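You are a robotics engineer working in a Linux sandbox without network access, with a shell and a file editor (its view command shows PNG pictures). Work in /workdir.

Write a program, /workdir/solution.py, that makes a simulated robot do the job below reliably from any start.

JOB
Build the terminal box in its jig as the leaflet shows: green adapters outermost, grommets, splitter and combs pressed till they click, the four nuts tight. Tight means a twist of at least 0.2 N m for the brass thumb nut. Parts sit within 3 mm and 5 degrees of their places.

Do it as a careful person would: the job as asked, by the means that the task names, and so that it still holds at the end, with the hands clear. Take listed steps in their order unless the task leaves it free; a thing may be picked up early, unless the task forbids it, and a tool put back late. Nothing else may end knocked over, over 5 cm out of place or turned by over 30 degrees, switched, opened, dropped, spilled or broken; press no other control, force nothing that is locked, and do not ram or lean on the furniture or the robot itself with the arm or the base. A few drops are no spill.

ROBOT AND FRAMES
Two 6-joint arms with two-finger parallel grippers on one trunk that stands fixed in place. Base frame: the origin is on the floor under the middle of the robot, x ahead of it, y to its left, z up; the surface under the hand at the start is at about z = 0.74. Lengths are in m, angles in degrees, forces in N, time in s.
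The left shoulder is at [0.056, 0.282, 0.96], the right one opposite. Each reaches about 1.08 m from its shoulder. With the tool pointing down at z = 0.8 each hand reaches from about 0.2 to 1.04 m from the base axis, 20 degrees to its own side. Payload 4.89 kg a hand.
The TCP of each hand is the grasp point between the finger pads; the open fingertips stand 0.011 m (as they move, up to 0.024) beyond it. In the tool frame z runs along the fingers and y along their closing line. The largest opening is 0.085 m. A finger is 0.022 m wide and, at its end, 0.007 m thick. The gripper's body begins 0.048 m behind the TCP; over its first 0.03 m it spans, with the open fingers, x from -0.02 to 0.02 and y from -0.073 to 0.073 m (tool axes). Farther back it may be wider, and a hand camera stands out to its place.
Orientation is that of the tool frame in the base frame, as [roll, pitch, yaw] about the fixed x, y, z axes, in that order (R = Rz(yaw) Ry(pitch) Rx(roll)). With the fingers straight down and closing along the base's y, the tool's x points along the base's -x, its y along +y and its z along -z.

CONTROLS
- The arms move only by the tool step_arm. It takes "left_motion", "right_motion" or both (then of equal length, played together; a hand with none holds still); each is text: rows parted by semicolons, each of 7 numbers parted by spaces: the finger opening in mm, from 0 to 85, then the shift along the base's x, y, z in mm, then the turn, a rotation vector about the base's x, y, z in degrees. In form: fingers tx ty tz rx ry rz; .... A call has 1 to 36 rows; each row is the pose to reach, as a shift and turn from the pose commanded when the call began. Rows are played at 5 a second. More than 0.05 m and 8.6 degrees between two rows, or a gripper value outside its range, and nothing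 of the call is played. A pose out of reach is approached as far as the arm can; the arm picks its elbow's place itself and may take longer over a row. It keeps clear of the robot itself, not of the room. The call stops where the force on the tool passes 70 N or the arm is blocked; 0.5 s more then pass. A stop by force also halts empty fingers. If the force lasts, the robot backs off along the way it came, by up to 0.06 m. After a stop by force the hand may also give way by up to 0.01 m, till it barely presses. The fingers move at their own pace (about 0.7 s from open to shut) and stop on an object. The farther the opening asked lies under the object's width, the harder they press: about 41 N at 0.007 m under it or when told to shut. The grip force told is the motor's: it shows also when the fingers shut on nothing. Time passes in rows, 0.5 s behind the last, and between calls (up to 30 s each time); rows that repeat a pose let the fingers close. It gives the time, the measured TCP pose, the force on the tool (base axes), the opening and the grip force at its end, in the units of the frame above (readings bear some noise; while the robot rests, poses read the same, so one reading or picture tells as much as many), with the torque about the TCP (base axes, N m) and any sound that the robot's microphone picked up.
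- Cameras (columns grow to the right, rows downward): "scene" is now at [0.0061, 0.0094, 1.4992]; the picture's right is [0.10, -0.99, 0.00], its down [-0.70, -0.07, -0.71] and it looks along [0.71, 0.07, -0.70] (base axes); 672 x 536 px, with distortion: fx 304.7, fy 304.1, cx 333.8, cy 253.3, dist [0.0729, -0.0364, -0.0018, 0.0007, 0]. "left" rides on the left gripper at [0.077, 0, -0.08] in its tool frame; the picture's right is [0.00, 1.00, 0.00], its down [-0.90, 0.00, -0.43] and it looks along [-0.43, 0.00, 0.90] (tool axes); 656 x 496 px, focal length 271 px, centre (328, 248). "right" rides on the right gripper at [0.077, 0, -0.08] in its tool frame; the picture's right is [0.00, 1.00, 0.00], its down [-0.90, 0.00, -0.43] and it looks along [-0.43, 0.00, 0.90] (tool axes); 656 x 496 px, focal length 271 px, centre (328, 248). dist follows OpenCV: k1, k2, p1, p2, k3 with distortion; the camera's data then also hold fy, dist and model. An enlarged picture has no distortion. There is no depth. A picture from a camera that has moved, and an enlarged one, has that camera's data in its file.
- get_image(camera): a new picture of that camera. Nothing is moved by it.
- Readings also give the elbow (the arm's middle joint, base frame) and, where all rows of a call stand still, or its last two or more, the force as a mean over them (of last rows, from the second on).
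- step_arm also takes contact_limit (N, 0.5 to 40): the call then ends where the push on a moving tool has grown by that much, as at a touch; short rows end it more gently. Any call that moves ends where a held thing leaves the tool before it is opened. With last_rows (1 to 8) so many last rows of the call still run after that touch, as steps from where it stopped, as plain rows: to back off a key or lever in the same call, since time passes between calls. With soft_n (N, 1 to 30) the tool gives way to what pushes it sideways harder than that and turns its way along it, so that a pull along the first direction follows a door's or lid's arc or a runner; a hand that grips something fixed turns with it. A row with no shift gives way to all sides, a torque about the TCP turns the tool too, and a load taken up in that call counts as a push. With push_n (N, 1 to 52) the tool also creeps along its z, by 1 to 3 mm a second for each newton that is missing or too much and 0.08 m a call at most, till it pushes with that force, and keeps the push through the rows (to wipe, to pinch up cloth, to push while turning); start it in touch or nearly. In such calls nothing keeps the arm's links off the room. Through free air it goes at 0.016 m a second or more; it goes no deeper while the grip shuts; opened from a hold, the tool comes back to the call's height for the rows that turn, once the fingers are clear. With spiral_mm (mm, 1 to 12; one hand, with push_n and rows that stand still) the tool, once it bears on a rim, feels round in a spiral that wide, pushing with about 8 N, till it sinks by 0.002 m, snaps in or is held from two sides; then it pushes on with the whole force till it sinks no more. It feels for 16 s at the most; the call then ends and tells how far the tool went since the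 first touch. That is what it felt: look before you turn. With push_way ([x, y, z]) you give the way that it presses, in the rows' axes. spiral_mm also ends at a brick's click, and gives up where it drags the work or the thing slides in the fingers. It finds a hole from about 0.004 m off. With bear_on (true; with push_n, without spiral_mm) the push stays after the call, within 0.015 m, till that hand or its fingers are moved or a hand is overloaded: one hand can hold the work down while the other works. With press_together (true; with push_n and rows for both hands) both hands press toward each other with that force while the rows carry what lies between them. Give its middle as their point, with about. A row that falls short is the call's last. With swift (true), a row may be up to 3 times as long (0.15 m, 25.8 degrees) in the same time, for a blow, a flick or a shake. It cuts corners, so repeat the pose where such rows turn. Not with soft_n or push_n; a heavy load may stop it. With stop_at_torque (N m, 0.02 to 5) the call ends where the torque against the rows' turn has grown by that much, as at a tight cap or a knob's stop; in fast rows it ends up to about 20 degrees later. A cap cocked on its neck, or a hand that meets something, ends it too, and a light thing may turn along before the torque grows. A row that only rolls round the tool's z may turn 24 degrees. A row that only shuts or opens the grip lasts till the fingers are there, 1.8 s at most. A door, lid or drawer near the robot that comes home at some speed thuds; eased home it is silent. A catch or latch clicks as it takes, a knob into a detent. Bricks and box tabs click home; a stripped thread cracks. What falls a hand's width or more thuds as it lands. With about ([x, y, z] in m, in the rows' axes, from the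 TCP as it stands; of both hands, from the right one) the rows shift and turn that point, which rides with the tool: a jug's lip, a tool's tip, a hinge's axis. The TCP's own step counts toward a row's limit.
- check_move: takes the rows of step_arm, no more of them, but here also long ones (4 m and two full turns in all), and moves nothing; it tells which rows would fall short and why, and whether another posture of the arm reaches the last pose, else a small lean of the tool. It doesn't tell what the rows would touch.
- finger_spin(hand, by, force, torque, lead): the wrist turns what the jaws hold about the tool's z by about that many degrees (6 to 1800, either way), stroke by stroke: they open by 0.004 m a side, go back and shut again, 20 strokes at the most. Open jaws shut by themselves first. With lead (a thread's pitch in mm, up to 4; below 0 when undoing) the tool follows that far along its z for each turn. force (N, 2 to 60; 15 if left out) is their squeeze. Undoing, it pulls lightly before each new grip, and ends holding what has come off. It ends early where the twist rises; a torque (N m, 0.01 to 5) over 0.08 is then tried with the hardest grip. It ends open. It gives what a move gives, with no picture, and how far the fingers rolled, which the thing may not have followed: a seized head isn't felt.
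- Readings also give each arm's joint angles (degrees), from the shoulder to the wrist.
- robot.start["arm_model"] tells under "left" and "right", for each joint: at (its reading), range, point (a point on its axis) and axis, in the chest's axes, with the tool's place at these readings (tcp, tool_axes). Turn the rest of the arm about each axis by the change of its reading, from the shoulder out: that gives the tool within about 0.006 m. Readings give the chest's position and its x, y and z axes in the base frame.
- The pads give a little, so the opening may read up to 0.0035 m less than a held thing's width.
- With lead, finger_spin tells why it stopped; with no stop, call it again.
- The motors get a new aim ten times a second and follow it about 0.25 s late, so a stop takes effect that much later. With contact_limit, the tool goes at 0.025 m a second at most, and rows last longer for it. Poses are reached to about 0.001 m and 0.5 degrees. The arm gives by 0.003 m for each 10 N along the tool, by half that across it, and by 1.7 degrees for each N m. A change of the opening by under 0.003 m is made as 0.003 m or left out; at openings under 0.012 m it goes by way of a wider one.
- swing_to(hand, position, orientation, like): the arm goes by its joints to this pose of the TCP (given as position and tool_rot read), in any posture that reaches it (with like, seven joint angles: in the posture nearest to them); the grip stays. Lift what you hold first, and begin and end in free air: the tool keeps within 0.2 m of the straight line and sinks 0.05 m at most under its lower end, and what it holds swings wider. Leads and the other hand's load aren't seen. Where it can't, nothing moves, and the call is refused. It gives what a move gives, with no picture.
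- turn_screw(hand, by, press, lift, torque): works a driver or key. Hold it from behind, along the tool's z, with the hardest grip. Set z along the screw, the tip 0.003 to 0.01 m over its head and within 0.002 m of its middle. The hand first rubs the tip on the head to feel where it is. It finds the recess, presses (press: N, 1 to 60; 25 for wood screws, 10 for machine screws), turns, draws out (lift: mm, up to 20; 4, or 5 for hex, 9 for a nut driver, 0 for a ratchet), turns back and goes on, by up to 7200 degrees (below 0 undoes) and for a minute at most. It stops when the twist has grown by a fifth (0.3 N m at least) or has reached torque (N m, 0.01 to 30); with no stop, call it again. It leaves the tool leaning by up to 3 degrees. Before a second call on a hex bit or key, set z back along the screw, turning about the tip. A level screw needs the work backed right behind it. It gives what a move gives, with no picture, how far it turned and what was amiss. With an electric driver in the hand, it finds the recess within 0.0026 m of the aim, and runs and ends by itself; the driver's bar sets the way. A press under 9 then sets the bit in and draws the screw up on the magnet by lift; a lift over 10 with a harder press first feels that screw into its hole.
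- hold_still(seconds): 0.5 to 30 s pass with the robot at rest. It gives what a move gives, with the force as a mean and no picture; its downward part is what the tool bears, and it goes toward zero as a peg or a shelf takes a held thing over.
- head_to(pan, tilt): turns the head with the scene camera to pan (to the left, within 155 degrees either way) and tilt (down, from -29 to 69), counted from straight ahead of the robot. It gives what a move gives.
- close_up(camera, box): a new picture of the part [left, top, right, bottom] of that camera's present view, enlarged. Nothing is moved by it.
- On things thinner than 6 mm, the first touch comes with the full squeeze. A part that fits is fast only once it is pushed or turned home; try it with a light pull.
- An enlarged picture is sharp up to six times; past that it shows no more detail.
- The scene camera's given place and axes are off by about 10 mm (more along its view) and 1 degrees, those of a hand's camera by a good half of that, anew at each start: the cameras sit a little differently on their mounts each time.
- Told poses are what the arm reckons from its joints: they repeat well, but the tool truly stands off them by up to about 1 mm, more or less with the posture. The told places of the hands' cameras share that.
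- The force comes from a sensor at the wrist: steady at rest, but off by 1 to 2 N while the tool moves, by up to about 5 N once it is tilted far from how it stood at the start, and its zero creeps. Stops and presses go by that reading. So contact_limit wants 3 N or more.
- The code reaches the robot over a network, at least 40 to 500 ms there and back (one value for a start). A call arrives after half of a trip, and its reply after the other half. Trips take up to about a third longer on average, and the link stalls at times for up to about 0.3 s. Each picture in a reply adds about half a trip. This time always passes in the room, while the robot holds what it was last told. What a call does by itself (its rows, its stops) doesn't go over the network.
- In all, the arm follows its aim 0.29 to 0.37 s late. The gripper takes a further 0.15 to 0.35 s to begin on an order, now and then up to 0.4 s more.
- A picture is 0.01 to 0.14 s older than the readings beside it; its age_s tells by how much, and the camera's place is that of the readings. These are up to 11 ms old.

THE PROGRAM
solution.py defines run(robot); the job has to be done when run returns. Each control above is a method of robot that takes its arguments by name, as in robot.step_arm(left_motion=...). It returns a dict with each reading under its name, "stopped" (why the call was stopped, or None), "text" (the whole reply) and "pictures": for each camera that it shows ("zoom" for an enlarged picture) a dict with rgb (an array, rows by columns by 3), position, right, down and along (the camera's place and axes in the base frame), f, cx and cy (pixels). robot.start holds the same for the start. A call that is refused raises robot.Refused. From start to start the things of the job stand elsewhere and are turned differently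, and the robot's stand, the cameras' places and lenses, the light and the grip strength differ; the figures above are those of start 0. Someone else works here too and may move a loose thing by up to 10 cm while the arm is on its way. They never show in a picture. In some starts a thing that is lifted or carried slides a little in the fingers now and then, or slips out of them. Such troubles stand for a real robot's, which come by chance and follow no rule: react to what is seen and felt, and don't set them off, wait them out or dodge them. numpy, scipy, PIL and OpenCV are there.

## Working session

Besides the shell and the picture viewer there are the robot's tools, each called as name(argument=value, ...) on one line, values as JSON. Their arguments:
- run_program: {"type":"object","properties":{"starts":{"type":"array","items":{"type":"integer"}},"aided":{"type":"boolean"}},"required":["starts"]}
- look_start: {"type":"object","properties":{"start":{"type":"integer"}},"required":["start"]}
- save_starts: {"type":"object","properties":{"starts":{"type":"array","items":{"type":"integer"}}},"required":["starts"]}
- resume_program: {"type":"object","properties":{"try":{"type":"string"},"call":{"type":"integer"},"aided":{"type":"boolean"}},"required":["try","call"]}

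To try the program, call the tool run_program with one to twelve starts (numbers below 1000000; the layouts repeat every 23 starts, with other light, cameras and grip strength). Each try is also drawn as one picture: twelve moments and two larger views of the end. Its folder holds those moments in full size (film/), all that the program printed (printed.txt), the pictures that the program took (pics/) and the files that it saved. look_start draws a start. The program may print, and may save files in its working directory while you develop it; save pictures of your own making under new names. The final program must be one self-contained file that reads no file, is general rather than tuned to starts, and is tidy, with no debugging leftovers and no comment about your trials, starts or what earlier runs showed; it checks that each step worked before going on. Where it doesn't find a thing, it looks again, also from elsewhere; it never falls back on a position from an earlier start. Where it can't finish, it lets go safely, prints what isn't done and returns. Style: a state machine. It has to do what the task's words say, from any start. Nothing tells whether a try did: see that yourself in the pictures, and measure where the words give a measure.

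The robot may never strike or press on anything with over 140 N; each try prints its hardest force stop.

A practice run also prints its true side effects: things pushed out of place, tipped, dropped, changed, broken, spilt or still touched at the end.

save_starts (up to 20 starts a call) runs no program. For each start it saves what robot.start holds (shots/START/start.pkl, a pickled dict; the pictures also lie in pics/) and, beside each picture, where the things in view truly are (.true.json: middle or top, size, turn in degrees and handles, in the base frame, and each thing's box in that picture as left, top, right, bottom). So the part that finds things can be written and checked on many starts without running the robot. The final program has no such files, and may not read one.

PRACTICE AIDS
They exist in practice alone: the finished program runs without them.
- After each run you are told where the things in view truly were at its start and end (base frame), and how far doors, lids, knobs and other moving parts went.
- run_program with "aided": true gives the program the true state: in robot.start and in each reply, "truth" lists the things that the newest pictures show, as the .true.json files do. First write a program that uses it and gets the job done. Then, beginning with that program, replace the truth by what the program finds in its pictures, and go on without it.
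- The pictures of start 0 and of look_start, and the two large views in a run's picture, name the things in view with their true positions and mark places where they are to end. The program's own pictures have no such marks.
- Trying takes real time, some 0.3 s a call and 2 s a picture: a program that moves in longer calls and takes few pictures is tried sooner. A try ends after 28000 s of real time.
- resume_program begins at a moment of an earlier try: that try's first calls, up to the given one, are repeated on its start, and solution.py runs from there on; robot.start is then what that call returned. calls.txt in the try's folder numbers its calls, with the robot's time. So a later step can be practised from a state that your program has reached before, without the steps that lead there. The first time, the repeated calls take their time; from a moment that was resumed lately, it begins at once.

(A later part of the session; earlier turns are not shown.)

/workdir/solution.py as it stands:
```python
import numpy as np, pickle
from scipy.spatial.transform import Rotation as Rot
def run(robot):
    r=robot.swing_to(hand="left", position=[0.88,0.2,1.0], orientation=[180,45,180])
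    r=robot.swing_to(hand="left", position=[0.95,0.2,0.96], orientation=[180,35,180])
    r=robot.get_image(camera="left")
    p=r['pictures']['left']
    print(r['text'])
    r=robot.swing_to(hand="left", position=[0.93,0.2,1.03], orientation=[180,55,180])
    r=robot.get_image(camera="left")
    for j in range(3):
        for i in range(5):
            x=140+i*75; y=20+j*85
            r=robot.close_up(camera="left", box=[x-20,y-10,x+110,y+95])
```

run_program(starts=[0])

```text
start 0: the program ran to its end; ended at 17 s after 20 calls; force stops 0; side effects: none; picture: runs/003_start0/film.png
truly, at the start (base frame, m): green duplex adapter middle [0.622, -0.053, 0.753], turned -102.0 degrees; blue duplex adapter middle [0.741, -0.071, 0.753], turned -1.0 degrees; blue duplex adapter middle [0.634, 0.019, 0.753], turned 71.0 degrees; green duplex adapter middle [0.766, -0.193, 0.753], turned 116.0 degrees; drying capsule middle [0.72, -0.117, 0.759], turned 113.0 degrees; white splice cassette middle [0.696, 0.504, 0.746], turned -89.0 degrees; yellow splice cassette middle [0.758, 0.355, 0.746], turned -88.0 degrees; cassette lid middle [0.958, 0.044, 0.744], turned -56.0 degrees; rim gasket middle [0.967, -0.24, 0.744], turned -130.0 degrees; housing cover middle [0.91, 0.355, 0.753], turned -93.0 degrees; cable grommet middle [0.959, 0.19, 0.749], turned -77.0 degrees; cable grommet middle [0.865, 0.552, 0.749], turned -167.0 degrees; mini splitter middle [0.631, 0.101, 0.746], turned -160.0 degrees; splice comb middle [0.792, 0.58, 0.744], turned 161.0 degrees; splice comb middle [0.721, 0.603, 0.744], turned -157.0 degrees; brass thumb nut middle [0.666, 0.167, 0.747], turned -22.0 degrees
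truly, at the end (base frame, m): green duplex adapter middle [0.622, -0.053, 0.753], turned -102.0 degrees; blue duplex adapter middle [0.741, -0.071, 0.753], turned -1.0 degrees; blue duplex adapter middle [0.634, 0.019, 0.753], turned 71.0 degrees; green duplex adapter middle [0.766, -0.193, 0.753], turned 116.0 degrees; drying capsule middle [0.72, -0.117, 0.759], turned 113.0 degrees; white splice cassette middle [0.696, 0.504, 0.746], turned -89.0 degrees; yellow splice cassette middle [0.758, 0.355, 0.746], turned -88.0 degrees; cassette lid middle [0.958, 0.044, 0.744], turned -56.0 degrees; rim gasket middle [0.967, -0.24, 0.744], turned -130.0 degrees; housing cover middle [0.91, 0.355, 0.753], turned -93.0 degrees; cable grommet middle [0.959, 0.19, 0.749], turned -77.0 degrees; mini splitter middle [0.631, 0.101, 0.746], turned -160.0 degrees; brass thumb nut middle [0.666, 0.167, 0.747], turned -22.0 degrees; brass thumb nut middle [0.794, -0.063, 0.747], turned -44.0 degrees; brass thumb nut middle [0.64, -0.123, 0.747], turned 10.0 degrees; brass thumb nut middle [0.644, 0.357, 0.747], turned 100.0 degrees
taken
```

```bash
cd /workdir; mkdir -p v; cat > mont.py <<'EOF'
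import sys, cv2, numpy as np
# usage: mont.py out cols scale rot files...
out,cols,scale,rot=sys.argv[1],int(sys.argv[2]),float(sys.argv[3]),int(sys.argv[4])
ims=[]
for f in sys.argv[5:]:
    im=cv2.imread(f)
    if rot: im=cv2.rotate(im,cv2.ROTATE_180)
    im=cv2.resize(im,None,fx=scale,fy=scale,interpolation=cv2.INTER_AREA if scale<1 else cv2.INTER_CUBIC)
    cv2.putText(im,f.split('/')[-1][:-4],(3,14),0,0.5,(0,255,255),1)
    ims.append(im)
h=max(i.shape[0] for i in ims); w=max(i.shape[1] for i in ims)
rows=(len(ims)+cols-1)//cols
M=np.zeros((rows*h,cols*w,3),np.uint8)
for k,i in enumerate(ims):
    M[k//cols*h:k//cols*h+i.shape[0],k%cols*w:k%cols*w+i.shape[1]]=i
cv2.imwrite(out,M)
EOF
ls runs/003_start0/pics/*.png; cd runs/003_start0/pics; python3 /workdir/mont.py /workdir/v/a.png 2 1 1 003_left.png 005_left.png;  python3 /workdir/mont.py /workdir/v/b.png 5 0.5 1 $(ls -r *zoom.png)
```

```text
runs/003_start0/pics/000_left.png
runs/003_start0/pics/000_right.png
runs/003_start0/pics/000_scene.png
runs/003_start0/pics/003_left.png
runs/003_start0/pics/006_left.png
runs/003_start0/pics/007_zoom.png
runs/003_start0/pics/008_zoom.png
runs/003_start0/pics/009_zoom.png
runs/003_start0/pics/010_zoom.png
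runs/003_start0/pics/011_zoom.png
runs/003_start0/pics/012_zoom.png
runs/003_start0/pics/013_zoom.png
runs/003_start0/pics/014_zoom.png
runs/003_start0/pics/016_zoom.png
runs/003_start0/pics/017_zoom.png
runs/003_start0/pics/018_zoom.png
runs/003_start0/pics/019_zoom.png
runs/003_start0/pics/020_zoom.png
runs/003_start0/pics/021_zoom.png
runs/003_start0/pics/022_zoom.png[ WARN:0@0.029] global loadsave.cpp:275 findDecoder imread_('005_left.png'): can't open/read file: check file path/integrity
Traceback (most recent call last):
  File "/workdir/mont.py", line 8, in <module>
    im=cv2.resize(im,None,fx=scale,fy=scale,interpolation=cv2.INTER_AREA if scale<1 else cv2.INTER_CUBIC)
cv2.error: OpenCV(4.12.0) /io/opencv/modules/imgproc/src/resize.cpp:4208: error: (-215:Assertion failed) !ssize.empty() in function 'resize'
```

View /workdir/v/b.png

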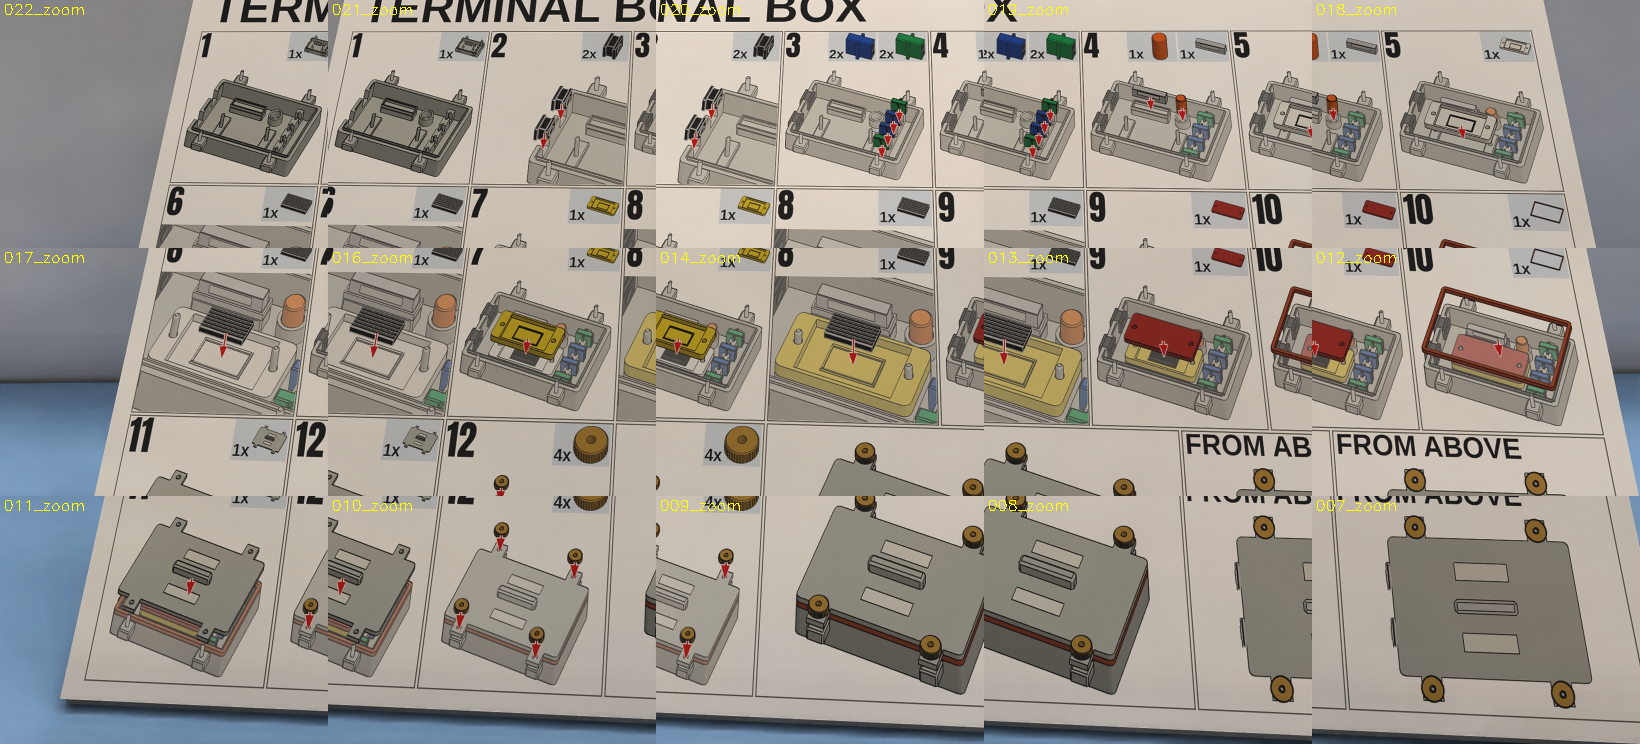

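```bash
cd /workdir/runs/003_start0/pics; python3 /workdir/mont.py /workdir/v/a.png 2 1.4 1 021_zoom.png 020_zoom.png 019_zoom.png 017_zoom.png
```

```text
(no output)
```

View /workdir/v/a.png

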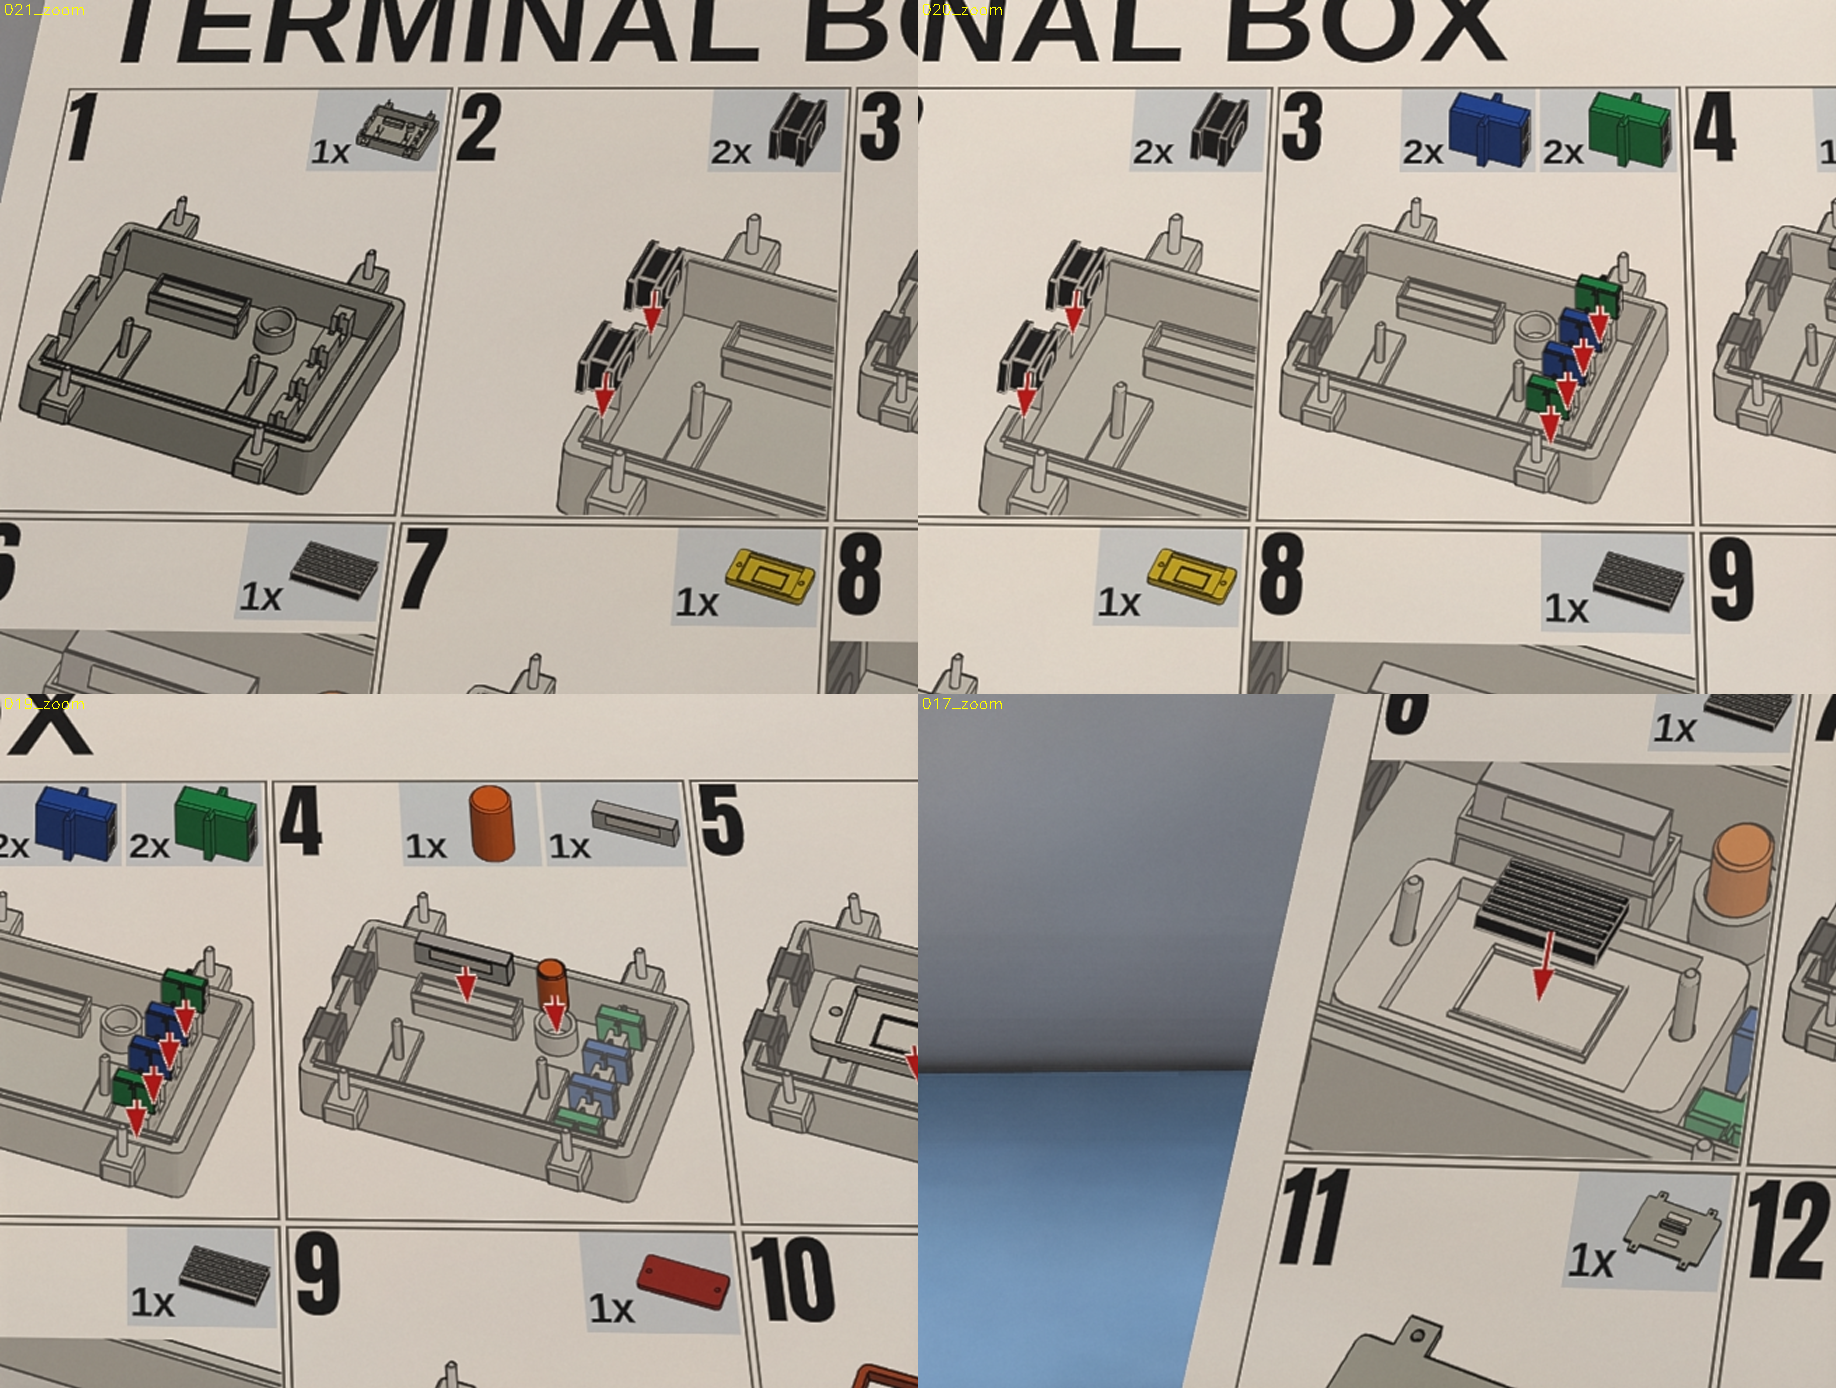

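```bash
cd /workdir; python3 - <<'EOF'
import pickle,cv2,numpy as np
ims=[]
for i in range(20):
    d=pickle.load(open(f'shots/{i}/start.pkl','rb'))
    p=d['pictures']['scene']
    print(i,d['left_position'],d['right_position'],d['head pan, tilt'],p['f'],p['cx'],p['cy'],d['pictures']['left']['f'],d['pictures']['left']['cx'],d['pictures']['right']['f'],d['chest position'], d['left_tool_rot'])
    im=p['rgb'][110:330,130:540,::-1].copy()
    cv2.putText(im,str(i),(3,14),0,0.5,(0,255,255),1)
    ims.append(im)
M=np.vstack([np.hstack(ims[r*4:r*4+4]) for r in range(5)])
cv2.imwrite('v/a.png',M)
EOF
```

```text
0 [0.6661, 0.2676, 1.0164] [0.6304, -0.3246, 1.0799] [5.9, 44.4] 304.7 333.8 253.3 271.2 328.0 271.2 [-0.0, -0.0, 0.96] [179.9, 0.1, 179.9]
1 [0.5408, 0.2991, 1.094] [0.5794, -0.1541, 1.0819] [2.5, 42.1] 350.6 333.8 253.3 271.2 328.0 271.2 [0.0001, -0.0, 0.9599] [-180.0, -0.1, -179.9]
2 [0.5704, 0.1974, 1.0193] [0.6393, -0.3683, 1.0433] [12.1, 46.4] 321.6 333.8 253.3 271.2 328.0 271.2 [0.0, 0.0, 0.9599] [-180.0, 0.1, 180.0]
3 [0.5287, 0.1857, 1.0636] [0.6748, -0.3193, 1.0325] [8.1, 36.5] 314.4 333.8 253.3 271.2 328.0 271.2 [-0.0001, -0.0001, 0.96] [180.0, -0.1, -180.0]
4 [0.5409, 0.1481, 0.9963] [0.5906, -0.3144, 1.0264] [13.7, 51.5] 350.2 333.8 253.3 271.2 328.0 271.2 [0.0001, 0.0002, 0.9599] [-180.0, 0.0, -180.0]
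5 [0.5967, 0.3418, 1.0392] [0.5273, -0.1904, 1.0794] [8.4, 45.7] 289.3 333.8 253.3 271.2 328.0 271.2 [0.0, -0.0001, 0.96] [-179.9, 0.0, -180.0]
6 [0.6367, 0.2178, 1.0584] [0.6704, -0.3799, 1.0812] [11.4, 46.4] 337.2 333.8 253.3 271.2 328.0 271.2 [-0.0001, -0.0, 0.96] [-180.0, 0.0, -180.0]
7 [0.6082, 0.3694, 1.0777] [0.6389, -0.1827, 1.0498] [23.9, 47.2] 301.7 333.8 253.3 271.2 328.0 271.2 [-0.0002, 0.0, 0.96] [-180.0, 0.1, -180.0]
8 [0.5845, 0.2775, 1.0233] [0.6568, -0.2325, 1.0349] [17.7, 45.9] 295.3 333.8 253.3 271.2 328.0 271.2 [0.0, -0.0001, 0.96] [180.0, 0.0, -179.9]
9 [0.6312, 0.2118, 1.0385] [0.5668, -0.2473, 1.0349] [10.3, 44.9] 339.2 333.8 253.3 271.2 328.0 271.2 [-0.0001, 0.0, 0.9601] [180.0, 0.1, 179.9]
10 [0.5317, 0.1777, 1.0088] [0.6911, -0.2936, 1.0248] [10.4, 45.7] 290.1 333.8 253.3 271.2 328.0 271.2 [-0.0, -0.0, 0.9601] [-180.0, -0.1, 180.0]
11 [0.695, 0.2645, 1.0188] [0.5326, -0.1745, 1.0669] [20.6, 34.9] 289.5 333.8 253.3 271.2 328.0 271.2 [-0.0001, 0.0001, 0.96] [180.0, 0.0, -180.0]
12 [0.5387, 0.1553, 1.0343] [0.5513, -0.2205, 1.0044] [4.3, 43.5] 327.2 333.8 253.3 271.2 328.0 271.2 [0.0, 0.0, 0.9599] [180.0, 0.0, 180.0]
13 [0.6568, 0.318, 1.0432] [0.6072, -0.2233, 1.0118] [12.0, 39.3] 294.6 333.8 253.3 271.2 328.0 271.2 [0.0, 0.0, 0.9599] [-180.0, 0.0, -179.9]
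14 [0.5791, 0.2001, 1.0582] [0.5309, -0.2763, 1.0954] [13.3, 45.0] 344.1 333.8 253.3 271.2 328.0 271.2 [0.0001, 0.0001, 0.9601] [-180.0, 0.1, 180.0]
15 [0.5027, 0.248, 1.0309] [0.6586, -0.2406, 1.0425] [9.9, 48.6] 331.2 333.8 253.3 271.2 328.0 271.2 [-0.0, 0.0002, 0.9599] [180.0, 0.0, 180.0]
16 [0.6036, 0.3248, 0.9914] [0.6595, -0.2838, 1.032] [7.7, 36.7] 291.8 333.8 253.3 271.2 328.0 271.2 [-0.0002, -0.0002, 0.9601] [180.0, 0.0, -180.0]
17 [0.5481, 0.1167, 1.0861] [0.5151, -0.361, 1.0078] [5.2, 45.7] 359.3 333.8 253.3 271.2 328.0 271.2 [-0.0, -0.0001, 0.9598] [180.0, 0.0, 180.0]
18 [0.7097, 0.3797, 0.9913] [0.6281, -0.3312, 0.9912] [15.2, 50.2] 339.6 333.8 253.3 271.2 328.0 271.2 [-0.0, -0.0, 0.9601] [180.0, 0.0, 180.0]
19 [0.6508, 0.2796, 1.0794] [0.5633, -0.2859, 1.0704] [8.6, 36.1] 293.6 333.8 253.3 271.2 328.0 271.2 [-0.0002, 0.0001, 0.96] [180.0, 0.0, 180.0]
```

View /workdir/v/a.png

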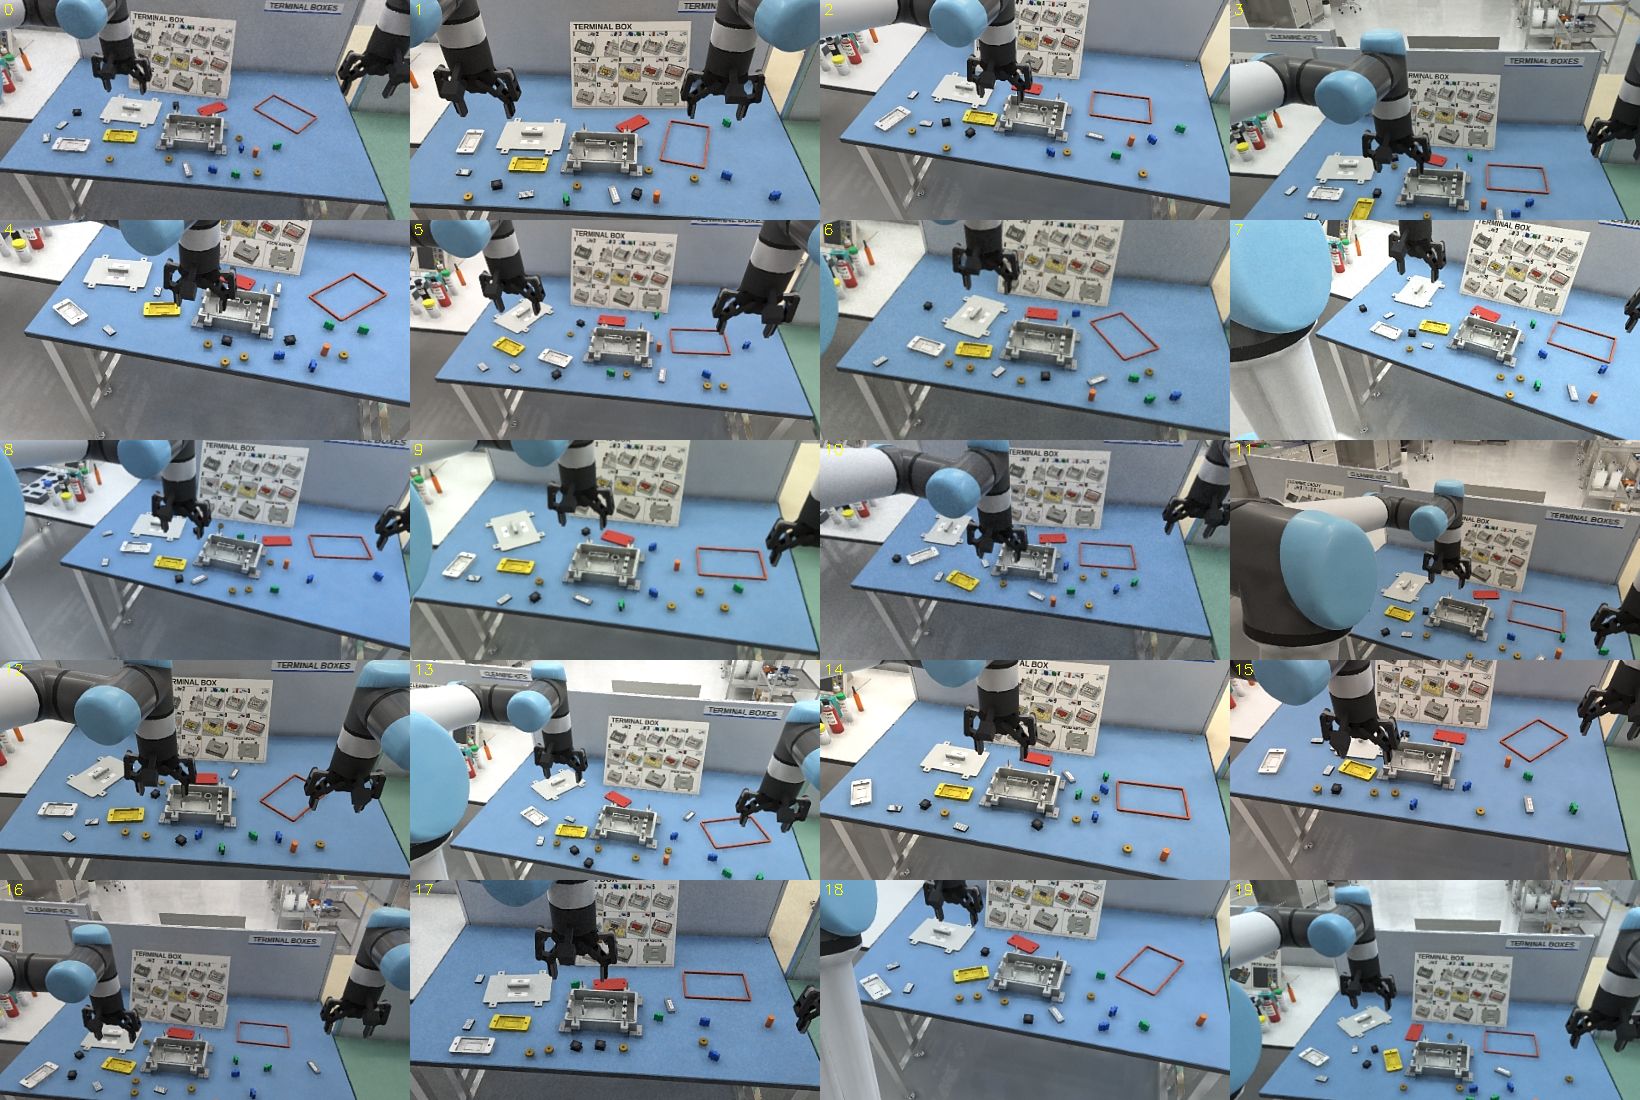

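```bash
cd /workdir; mkdir -p dev; cat > dev/lib0.py <<'EOF'
import numpy as np, pickle, cv2
from scipy.spatial.transform import Rotation as Rot
def pose(p,R):
    T=np.eye(4); T[:3,:3]=R; T[:3,3]=p; return T
DOWN=np.diag([-1.,1,-1])
def Rz(a): return Rot.from_euler('z',a,degrees=True).as_matrix()
def Ry(a): return Rot.from_euler('y',a,degrees=True).as_matrix()
def Rx(a): return Rot.from_euler('x',a,degrees=True).as_matrix()
CAMP=np.array([0.077,0,-0.08]); CAMZ=np.array([-0.43,0,0.9]); CAMZ/=np.linalg.norm(CAMZ)
class Bot:
    def __init__(s,robot):
        s.r=robot; s.last=robot.start; s.log=[]
        s.cmd={h:s.T(h) for h in('left','right')}
        s.op={h:s.last[h+'_opening']*1000 for h in('left','right')}
    def T(s,h):
        return pose(s.last[h+'_position'],Rot.from_euler('xyz',s.last[h+'_tool_rot'],degrees=True).as_matrix())
    def take(s,r):
        if 'left_position' in r: s.last=r
        return r
    def swing(s,h,T):
        r=s.take(s.r.swing_to(hand=h,position=[float(v) for v in T[:3,3]],orientation=[float(v) for v in Rot.from_matrix(T[:3,:3]).as_euler('xyz',degrees=True)]))
        s.cmd[h]=T.copy(); return r
    def move(s,h,T,op=None,step=0.04,astep=8,hold=0,**k):
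        A=s.cmd[h]; d=T[:3,3]-A[:3,3]; w=Rot.from_matrix(T[:3,:3]@A[:3,:3].T).as_rotvec(degrees=True)
        n=int(max(1,np.ceil(np.linalg.norm(d)/step),np.ceil(np.linalg.norm(w)/astep)))
        if op is not None: s.op[h]=op
        o=min(85,s.op[h])
        fr=list(np.arange(1,n+1)/n)+[1]*hold
        rows=';'.join('%.2f %.3f %.3f %.3f %.3f %.3f %.3f'%(o,*(d*f*1000),*(w*f)) for f in fr)
        r=s.take(s.r.step_arm(**{h+'_motion':rows},**k))
        s.cmd[h]=T.copy() if not r['stopped'] else s.T(h)
        return r
    def shot(s,h,tag,box=None):
        r=s.r.get_image(camera=h) if box is None else s.r.close_up(camera=h,box=[int(v) for v in box])
        p=r['pictures'][h if box is None else 'zoom']
        s.log.append(dict(tag=tag,hand=h,pic=p,tool=s.T(h),opening=s.last[h+'_opening'],truth=r.get('truth'),joints=s.last[h+'_joint angles']))
        return p
    def zoom_at(s,h,tag,P,half):
        T=s.T(h); c=T[:3,3]+T[:3,:3]@CAMP; z=T[:3,:3]@CAMZ; x=T[:3,1]; y=np.cross(z,x)
        q=np.array(P)-c; u=328+271.2*q@x/(q@z); v=248+271.2*q@y/(q@z)
        w=max(55,271.2*half/(q@z)); hh=w*496/656
        u=np.clip(u,w,656-w); v=np.clip(v,hh,496-hh)
        return s.shot(h,tag,[u-w,v-hh,u+w,v+hh])
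    def save(s,name='log.pkl'):
        pickle.dump(s.log,open(name,'wb'))
def look_pose(P,dist,yaw=0,tilt=0):
    """tool pose whose camera axis passes through P; tilt is the tool's"""
    R=Rz(yaw)@Ry(-tilt)@DOWN
    c=np.array(P)-R@CAMZ*dist
    return pose(c-R@CAMP,R)
EOF
cat > dev/survey.py <<'EOF'
def run(robot):
    b=Bot(robot)
    H=np.array([0.80,0.12,0.77])
    b.swing('right',pose([0.5,-0.4,1.05],DOWN))
    first=True
    for yaw,tilt,dist in [(0,0,0.27),(0,25,0.27),(0,-25,0.27),(-60,0,0.27),(60,0,0.27),(-90,15,0.27),(90,0,0.27),(-135,0,0.27),(150,0,0.27)]:
        T=look_pose(H,dist,yaw,tilt)
        try: r=b.swing('left',T)
        except robot.Refused as e:
            print('refused',yaw,tilt,e); continue
        r=b.move('left',T,hold=1)
        if first: print(r['text'],r.keys(),r['pictures'].keys()); first=False
        b.shot('left',f'H{yaw}_{tilt}')
        for dx,dy in [(-.04,-.06),(-.04,.06),(.04,-.06),(.04,.06)]:
            b.zoom_at('left',f'H{yaw}_{tilt}z',H+[dx,dy,0],0.085)
    b.save()
EOF
cat dev/lib0.py dev/survey.py > solution.py
```

```text
(no output)
```

run_program(starts=[0], aided=true)

```text
start 0: the program ran to its end; ended at 71 s after 58 calls; force stops 0; side effects: none; picture: runs/004_start0/film.png
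truly, at the start (base frame, m): green duplex adapter middle [0.622, -0.053, 0.753], turned -102.0 degrees; blue duplex adapter middle [0.741, -0.071, 0.753], turned -1.0 degrees; blue duplex adapter middle [0.634, 0.019, 0.753], turned 71.0 degrees; green duplex adapter middle [0.766, -0.193, 0.753], turned 116.0 degrees; drying capsule middle [0.72, -0.117, 0.759], turned 113.0 degrees; white splice cassette middle [0.696, 0.504, 0.746], turned -89.0 degrees; yellow splice cassette middle [0.758, 0.355, 0.746], turned -88.0 degrees; cassette lid middle [0.958, 0.044, 0.744], turned -56.0 degrees; rim gasket middle [0.967, -0.24, 0.744], turned -130.0 degrees; housing cover middle [0.91, 0.355, 0.753], turned -93.0 degrees; cable grommet middle [0.959, 0.19, 0.749], turned -77.0 degrees; cable grommet middle [0.865, 0.552, 0.749], turned -167.0 degrees; mini splitter middle [0.631, 0.101, 0.746], turned -160.0 degrees; splice comb middle [0.792, 0.58, 0.744], turned 161.0 degrees; splice comb middle [0.721, 0.603, 0.744], turned -157.0 degrees; brass thumb nut middle [0.666, 0.167, 0.747], turned -22.0 degrees
truly, at the end (base frame, m): green duplex adapter middle [0.622, -0.053, 0.753], turned -102.0 degrees; blue duplex adapter middle [0.741, -0.071, 0.753], turned -1.0 degrees; blue duplex adapter middle [0.634, 0.019, 0.753], turned 71.0 degrees; green duplex adapter middle [0.766, -0.193, 0.753], turned 116.0 degrees; drying capsule middle [0.72, -0.117, 0.759], turned 113.0 degrees; yellow splice cassette middle [0.758, 0.355, 0.746], turned -88.0 degrees; cassette lid middle [0.958, 0.044, 0.744], turned -56.0 degrees; rim gasket middle [0.967, -0.24, 0.744], turned -130.0 degrees; housing cover middle [0.91, 0.355, 0.753], turned -93.0 degrees; cable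 grommet middle [0.959, 0.19, 0.749], turned -77.0 degrees; cable grommet middle [0.865, 0.552, 0.749], turned -167.0 degrees; mini splitter middle [0.631, 0.101, 0.746], turned -160.0 degrees; splice comb middle [0.792, 0.58, 0.744], turned 161.0 degrees; splice comb middle [0.721, 0.603, 0.744], turned -157.0 degrees; brass thumb nut middle [0.666, 0.167, 0.747], turned -22.0 degrees; brass thumb nut middle [0.794, -0.063, 0.747], turned -44.0 degrees
clock: 4.7
left_position: [0.7606, 0.1197, 0.9335]
left_tool_rot: [180.0, 0.1, 179.9]
left_force: [-0.3, 0.6, 0.2]
left_mean force: [-0.03, 0.33, 0.15]
left_torque: [-0.06, -0.05, 0.02]
left_opening: 0.0851
left_grasp_force: 0.1
left_joint angles: [13.1, 40.1, 0.0, 66.2, 106.4, 90.1, 13.0]
left_elbow: [0.3251, 0.351, 1.285]
right_position: [0.5002, -0.4003, 1.0497]
right_tool_rot: [180.0, 0.0, -180.0]
right_force: [0.8, -0.3, -0.4]
right_mean force: [0.67, -0.25, -0.6]
right_torque: [0.03, 0.13, -0.01]
right_opening: 0.0851
right_grasp_force: 0.1
right_joint angles: [-15.2, -8.4, 0.0, 111.5, 103.1, 90.0, -15.2]
right_elbow: [0.0019, -0.3971, 1.38]
left joints allow a turn about the tool's z of: [180.0, -160.0]
chest position: [-0.0, -0.0, 0.96]
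chest axes: [[1.0, 0.0, 0.0], [0.0, 1.0, 0.0], [0.0, 0.0, 1.0]]
head pan, tilt: [5.9, 44.4] dict_keys(['stopped', 'text', 'clock', 'left_position', 'left_tool_rot', 'left_force', 'left_mean force', 'left_torque', 'left_opening', 'left_grasp_force', 'left_joint angles', 'left_elbow', 'right_position', 'right_tool_rot', 'right_force', 'right_mean force', 'right_torque', 'right_opening', 'right_grasp_force', 'right_joint angles', 'right_elbow', "left joints allow a turn about the tool's z of", 'chest position', 'chest axes', 'head pan, tilt', 'truth', 'pictures']) dict_keys([])
refused 0 -25 it found no way there; nothing moved
```

```bash
cd /workdir; ls runs/004_start0; cat > dev/lv.py <<'EOF'
import sys,pickle,cv2,numpy as np
# lv.py log out cols scale idx...
L=pickle.load(open(sys.argv[1],'rb'))
out,cols,scale=sys.argv[2],int(sys.argv[3]),float(sys.argv[4])
idx=[]
for a in sys.argv[5:]:
    idx+= list(range(*map(int,a.split(':')))) if ':' in a else [int(a)]
ims=[]
for i in idx:
    im=L[i]['pic']['rgb'][:,:,::-1].copy()
    im=cv2.resize(im,None,fx=scale,fy=scale,interpolation=cv2.INTER_AREA if scale<1 else cv2.INTER_CUBIC)
    cv2.putText(im,f"{i} {L[i]['tag']}",(3,14),0,0.5,(0,255,255),1)
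    ims.append(im)
h=max(i.shape[0] for i in ims); w=max(i.shape[1] for i in ims)
rows=(len(ims)+cols-1)//cols
M=np.zeros((rows*h,cols*w,3),np.uint8)
for k,i in enumerate(ims):
    M[k//cols*h:k//cols*h+i.shape[0],k%cols*w:k%cols*w+i.shape[1]]=i
cv2.imwrite(out,M)
EOF
python3 dev/lv.py runs/004_start0/log.pkl v/a.png 3 0.8 0:40:5; python3 dev/lv.py runs/004_start0/log.pkl v/b.png 2 1.2 6:10
```

```text
calls.txt
film
film.png
log.pkl
pics
printed.txt
solution.py
```

View /workdir/v/a.png

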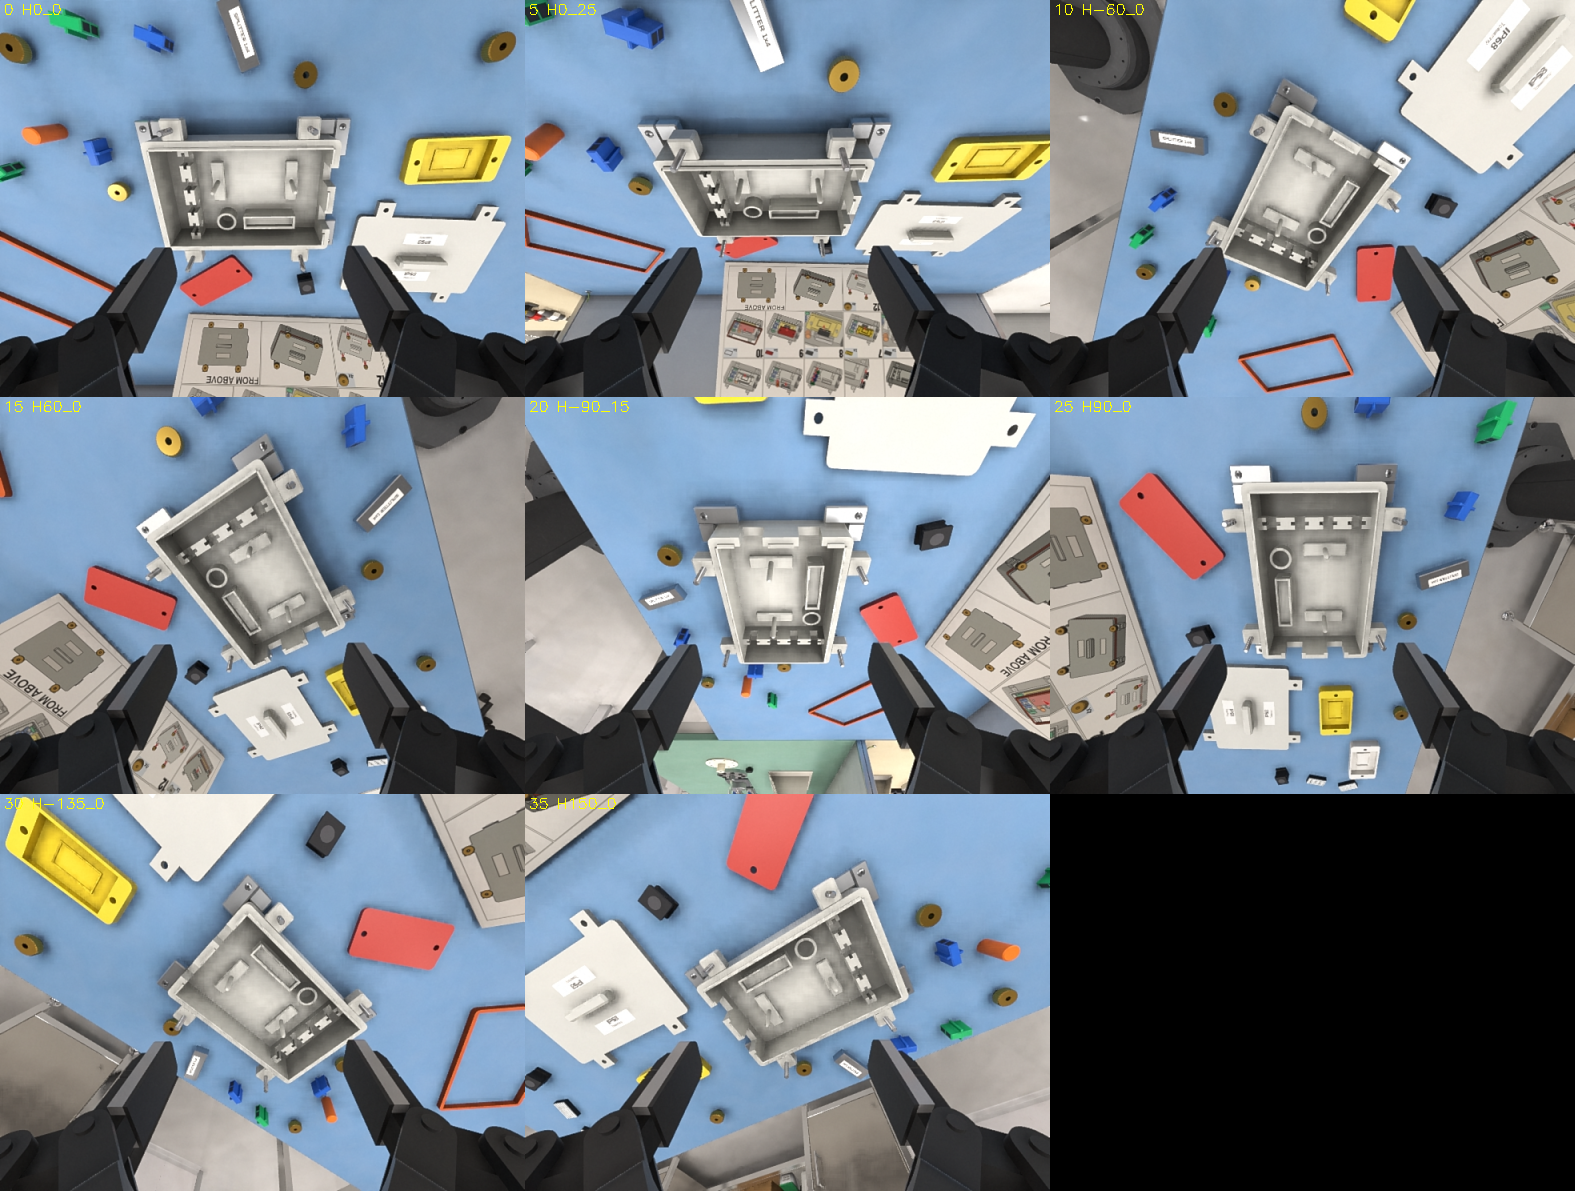

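View /workdir/v/b.png

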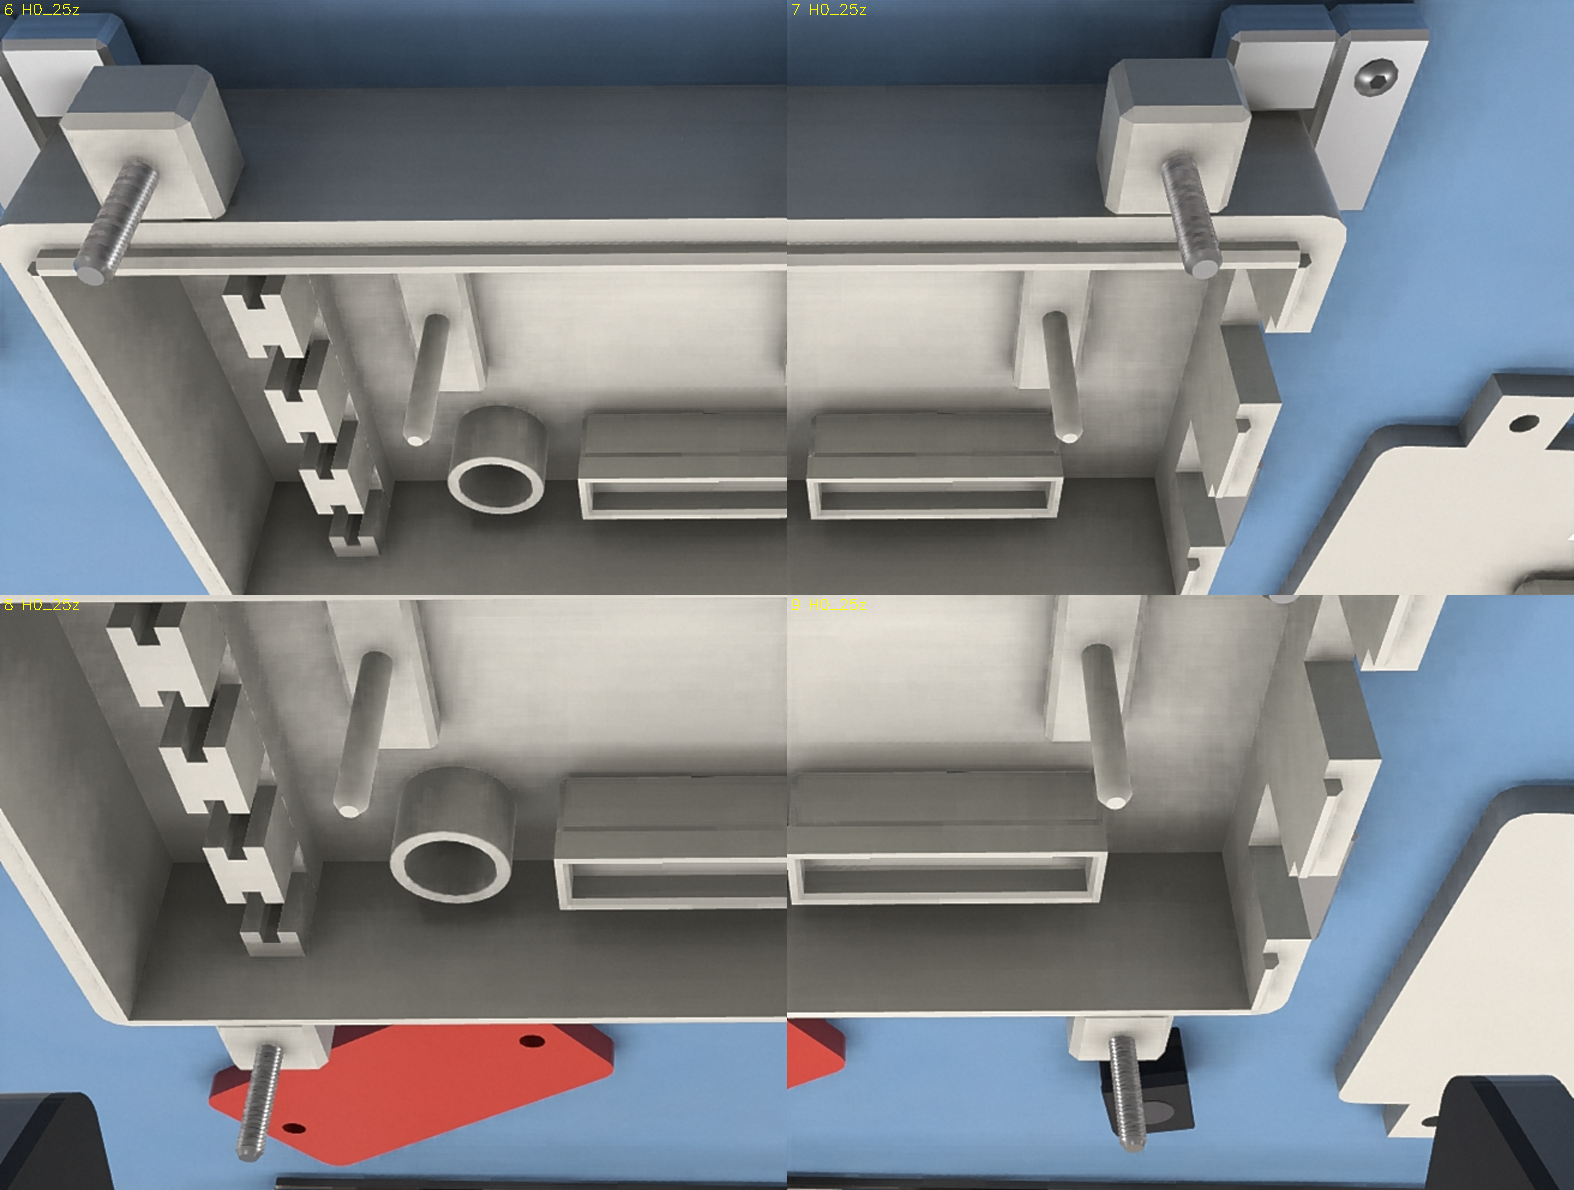

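```bash
cd /workdir; cat > dev/survey2.py <<'EOF'
def run(robot):
    b=Bot(robot)
    b.swing('right',pose([0.5,-0.4,1.05],DOWN))
    parts=[('adapter',[0.634, 0.019, 0.753],0.03,71),('capsule',[0.72, -0.117, 0.759],0.035,0),('white',[0.696, 0.504, 0.746],0.075,-89),('yellow',[0.758, 0.355, 0.746],0.075,-88),
      ('lid',[0.958, 0.044, 0.744],0.075,-56),('cover',[0.91, 0.355, 0.753],0.15,-93),('grommet',[0.865, 0.552, 0.749],0.03,-167),('splitter',[0.631, 0.101, 0.746],0.045,-160),('comb',[0.721, 0.603, 0.744],0.035,-157),('nut',[0.644, 0.357, 0.747],0.03,0),('gasket',[0.967, -0.24, 0.744],0.14,-130)]
    for name,P,half,a in parts:
        h='left'
        if name=='gasket':
            b.swing('left',pose([0.5,0.4,1.05],DOWN)); h='right'
        a=(a+45)%90-45
        for yaw,tilt,dist in [(a,-25,0.2),(a,25,0.22),(a+45 if a<0 else a-45,25,0.22),(a+90 if a<0 else a-90,20,0.22)]:
            if half>0.1: dist+=0.06
            T=look_pose(P,dist,yaw,tilt)
            if tilt<0 and P[0]>0.8:
                R=Rz(yaw)@Ry(-5)@DOWN; T=pose(np.array(P)+[-0.04,0,dist]-R@CAMP,R)
            T[2,3]=max(T[2,3],0.85)
            try: r=b.swing(h,T)
            except robot.Refused as e:
                print('refused',name,yaw,tilt,e); continue
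            r=b.move(h,T,hold=1)
            b.zoom_at(h,name,P,half)
    b.swing('right',pose([0.5,-0.4,1.05],DOWN))
    b.swing('left',pose([0.62,0.15,0.95],Rz(90)@DOWN))
    R=Rz(90)@Ry(-65)@DOWN
    b.swing('right',pose(np.array([0.62,-0.2,0.98])-R@CAMP,R))
    for op in (85,58,30,0):
        b.move('left',b.cmd['left'],op=op,hold=5)
        b.zoom_at('right',f'grip{op}',[0.62,0.15,0.98],0.12)
        b.shot('left',f'own{op}')
        b.shot('left',f'own{op}',[164,248,492,496])
    b.swing('left',pose([0.62,0.15,0.95],DOWN))
    b.zoom_at('right',f'side',[0.62,0.15,1.02],0.2)
    b.zoom_at('right',f'side',[0.62,0.15,0.98],0.1)
    b.save()
EOF
cat dev/lib0.py dev/survey2.py > solution.py
```

```text
(no output)
```

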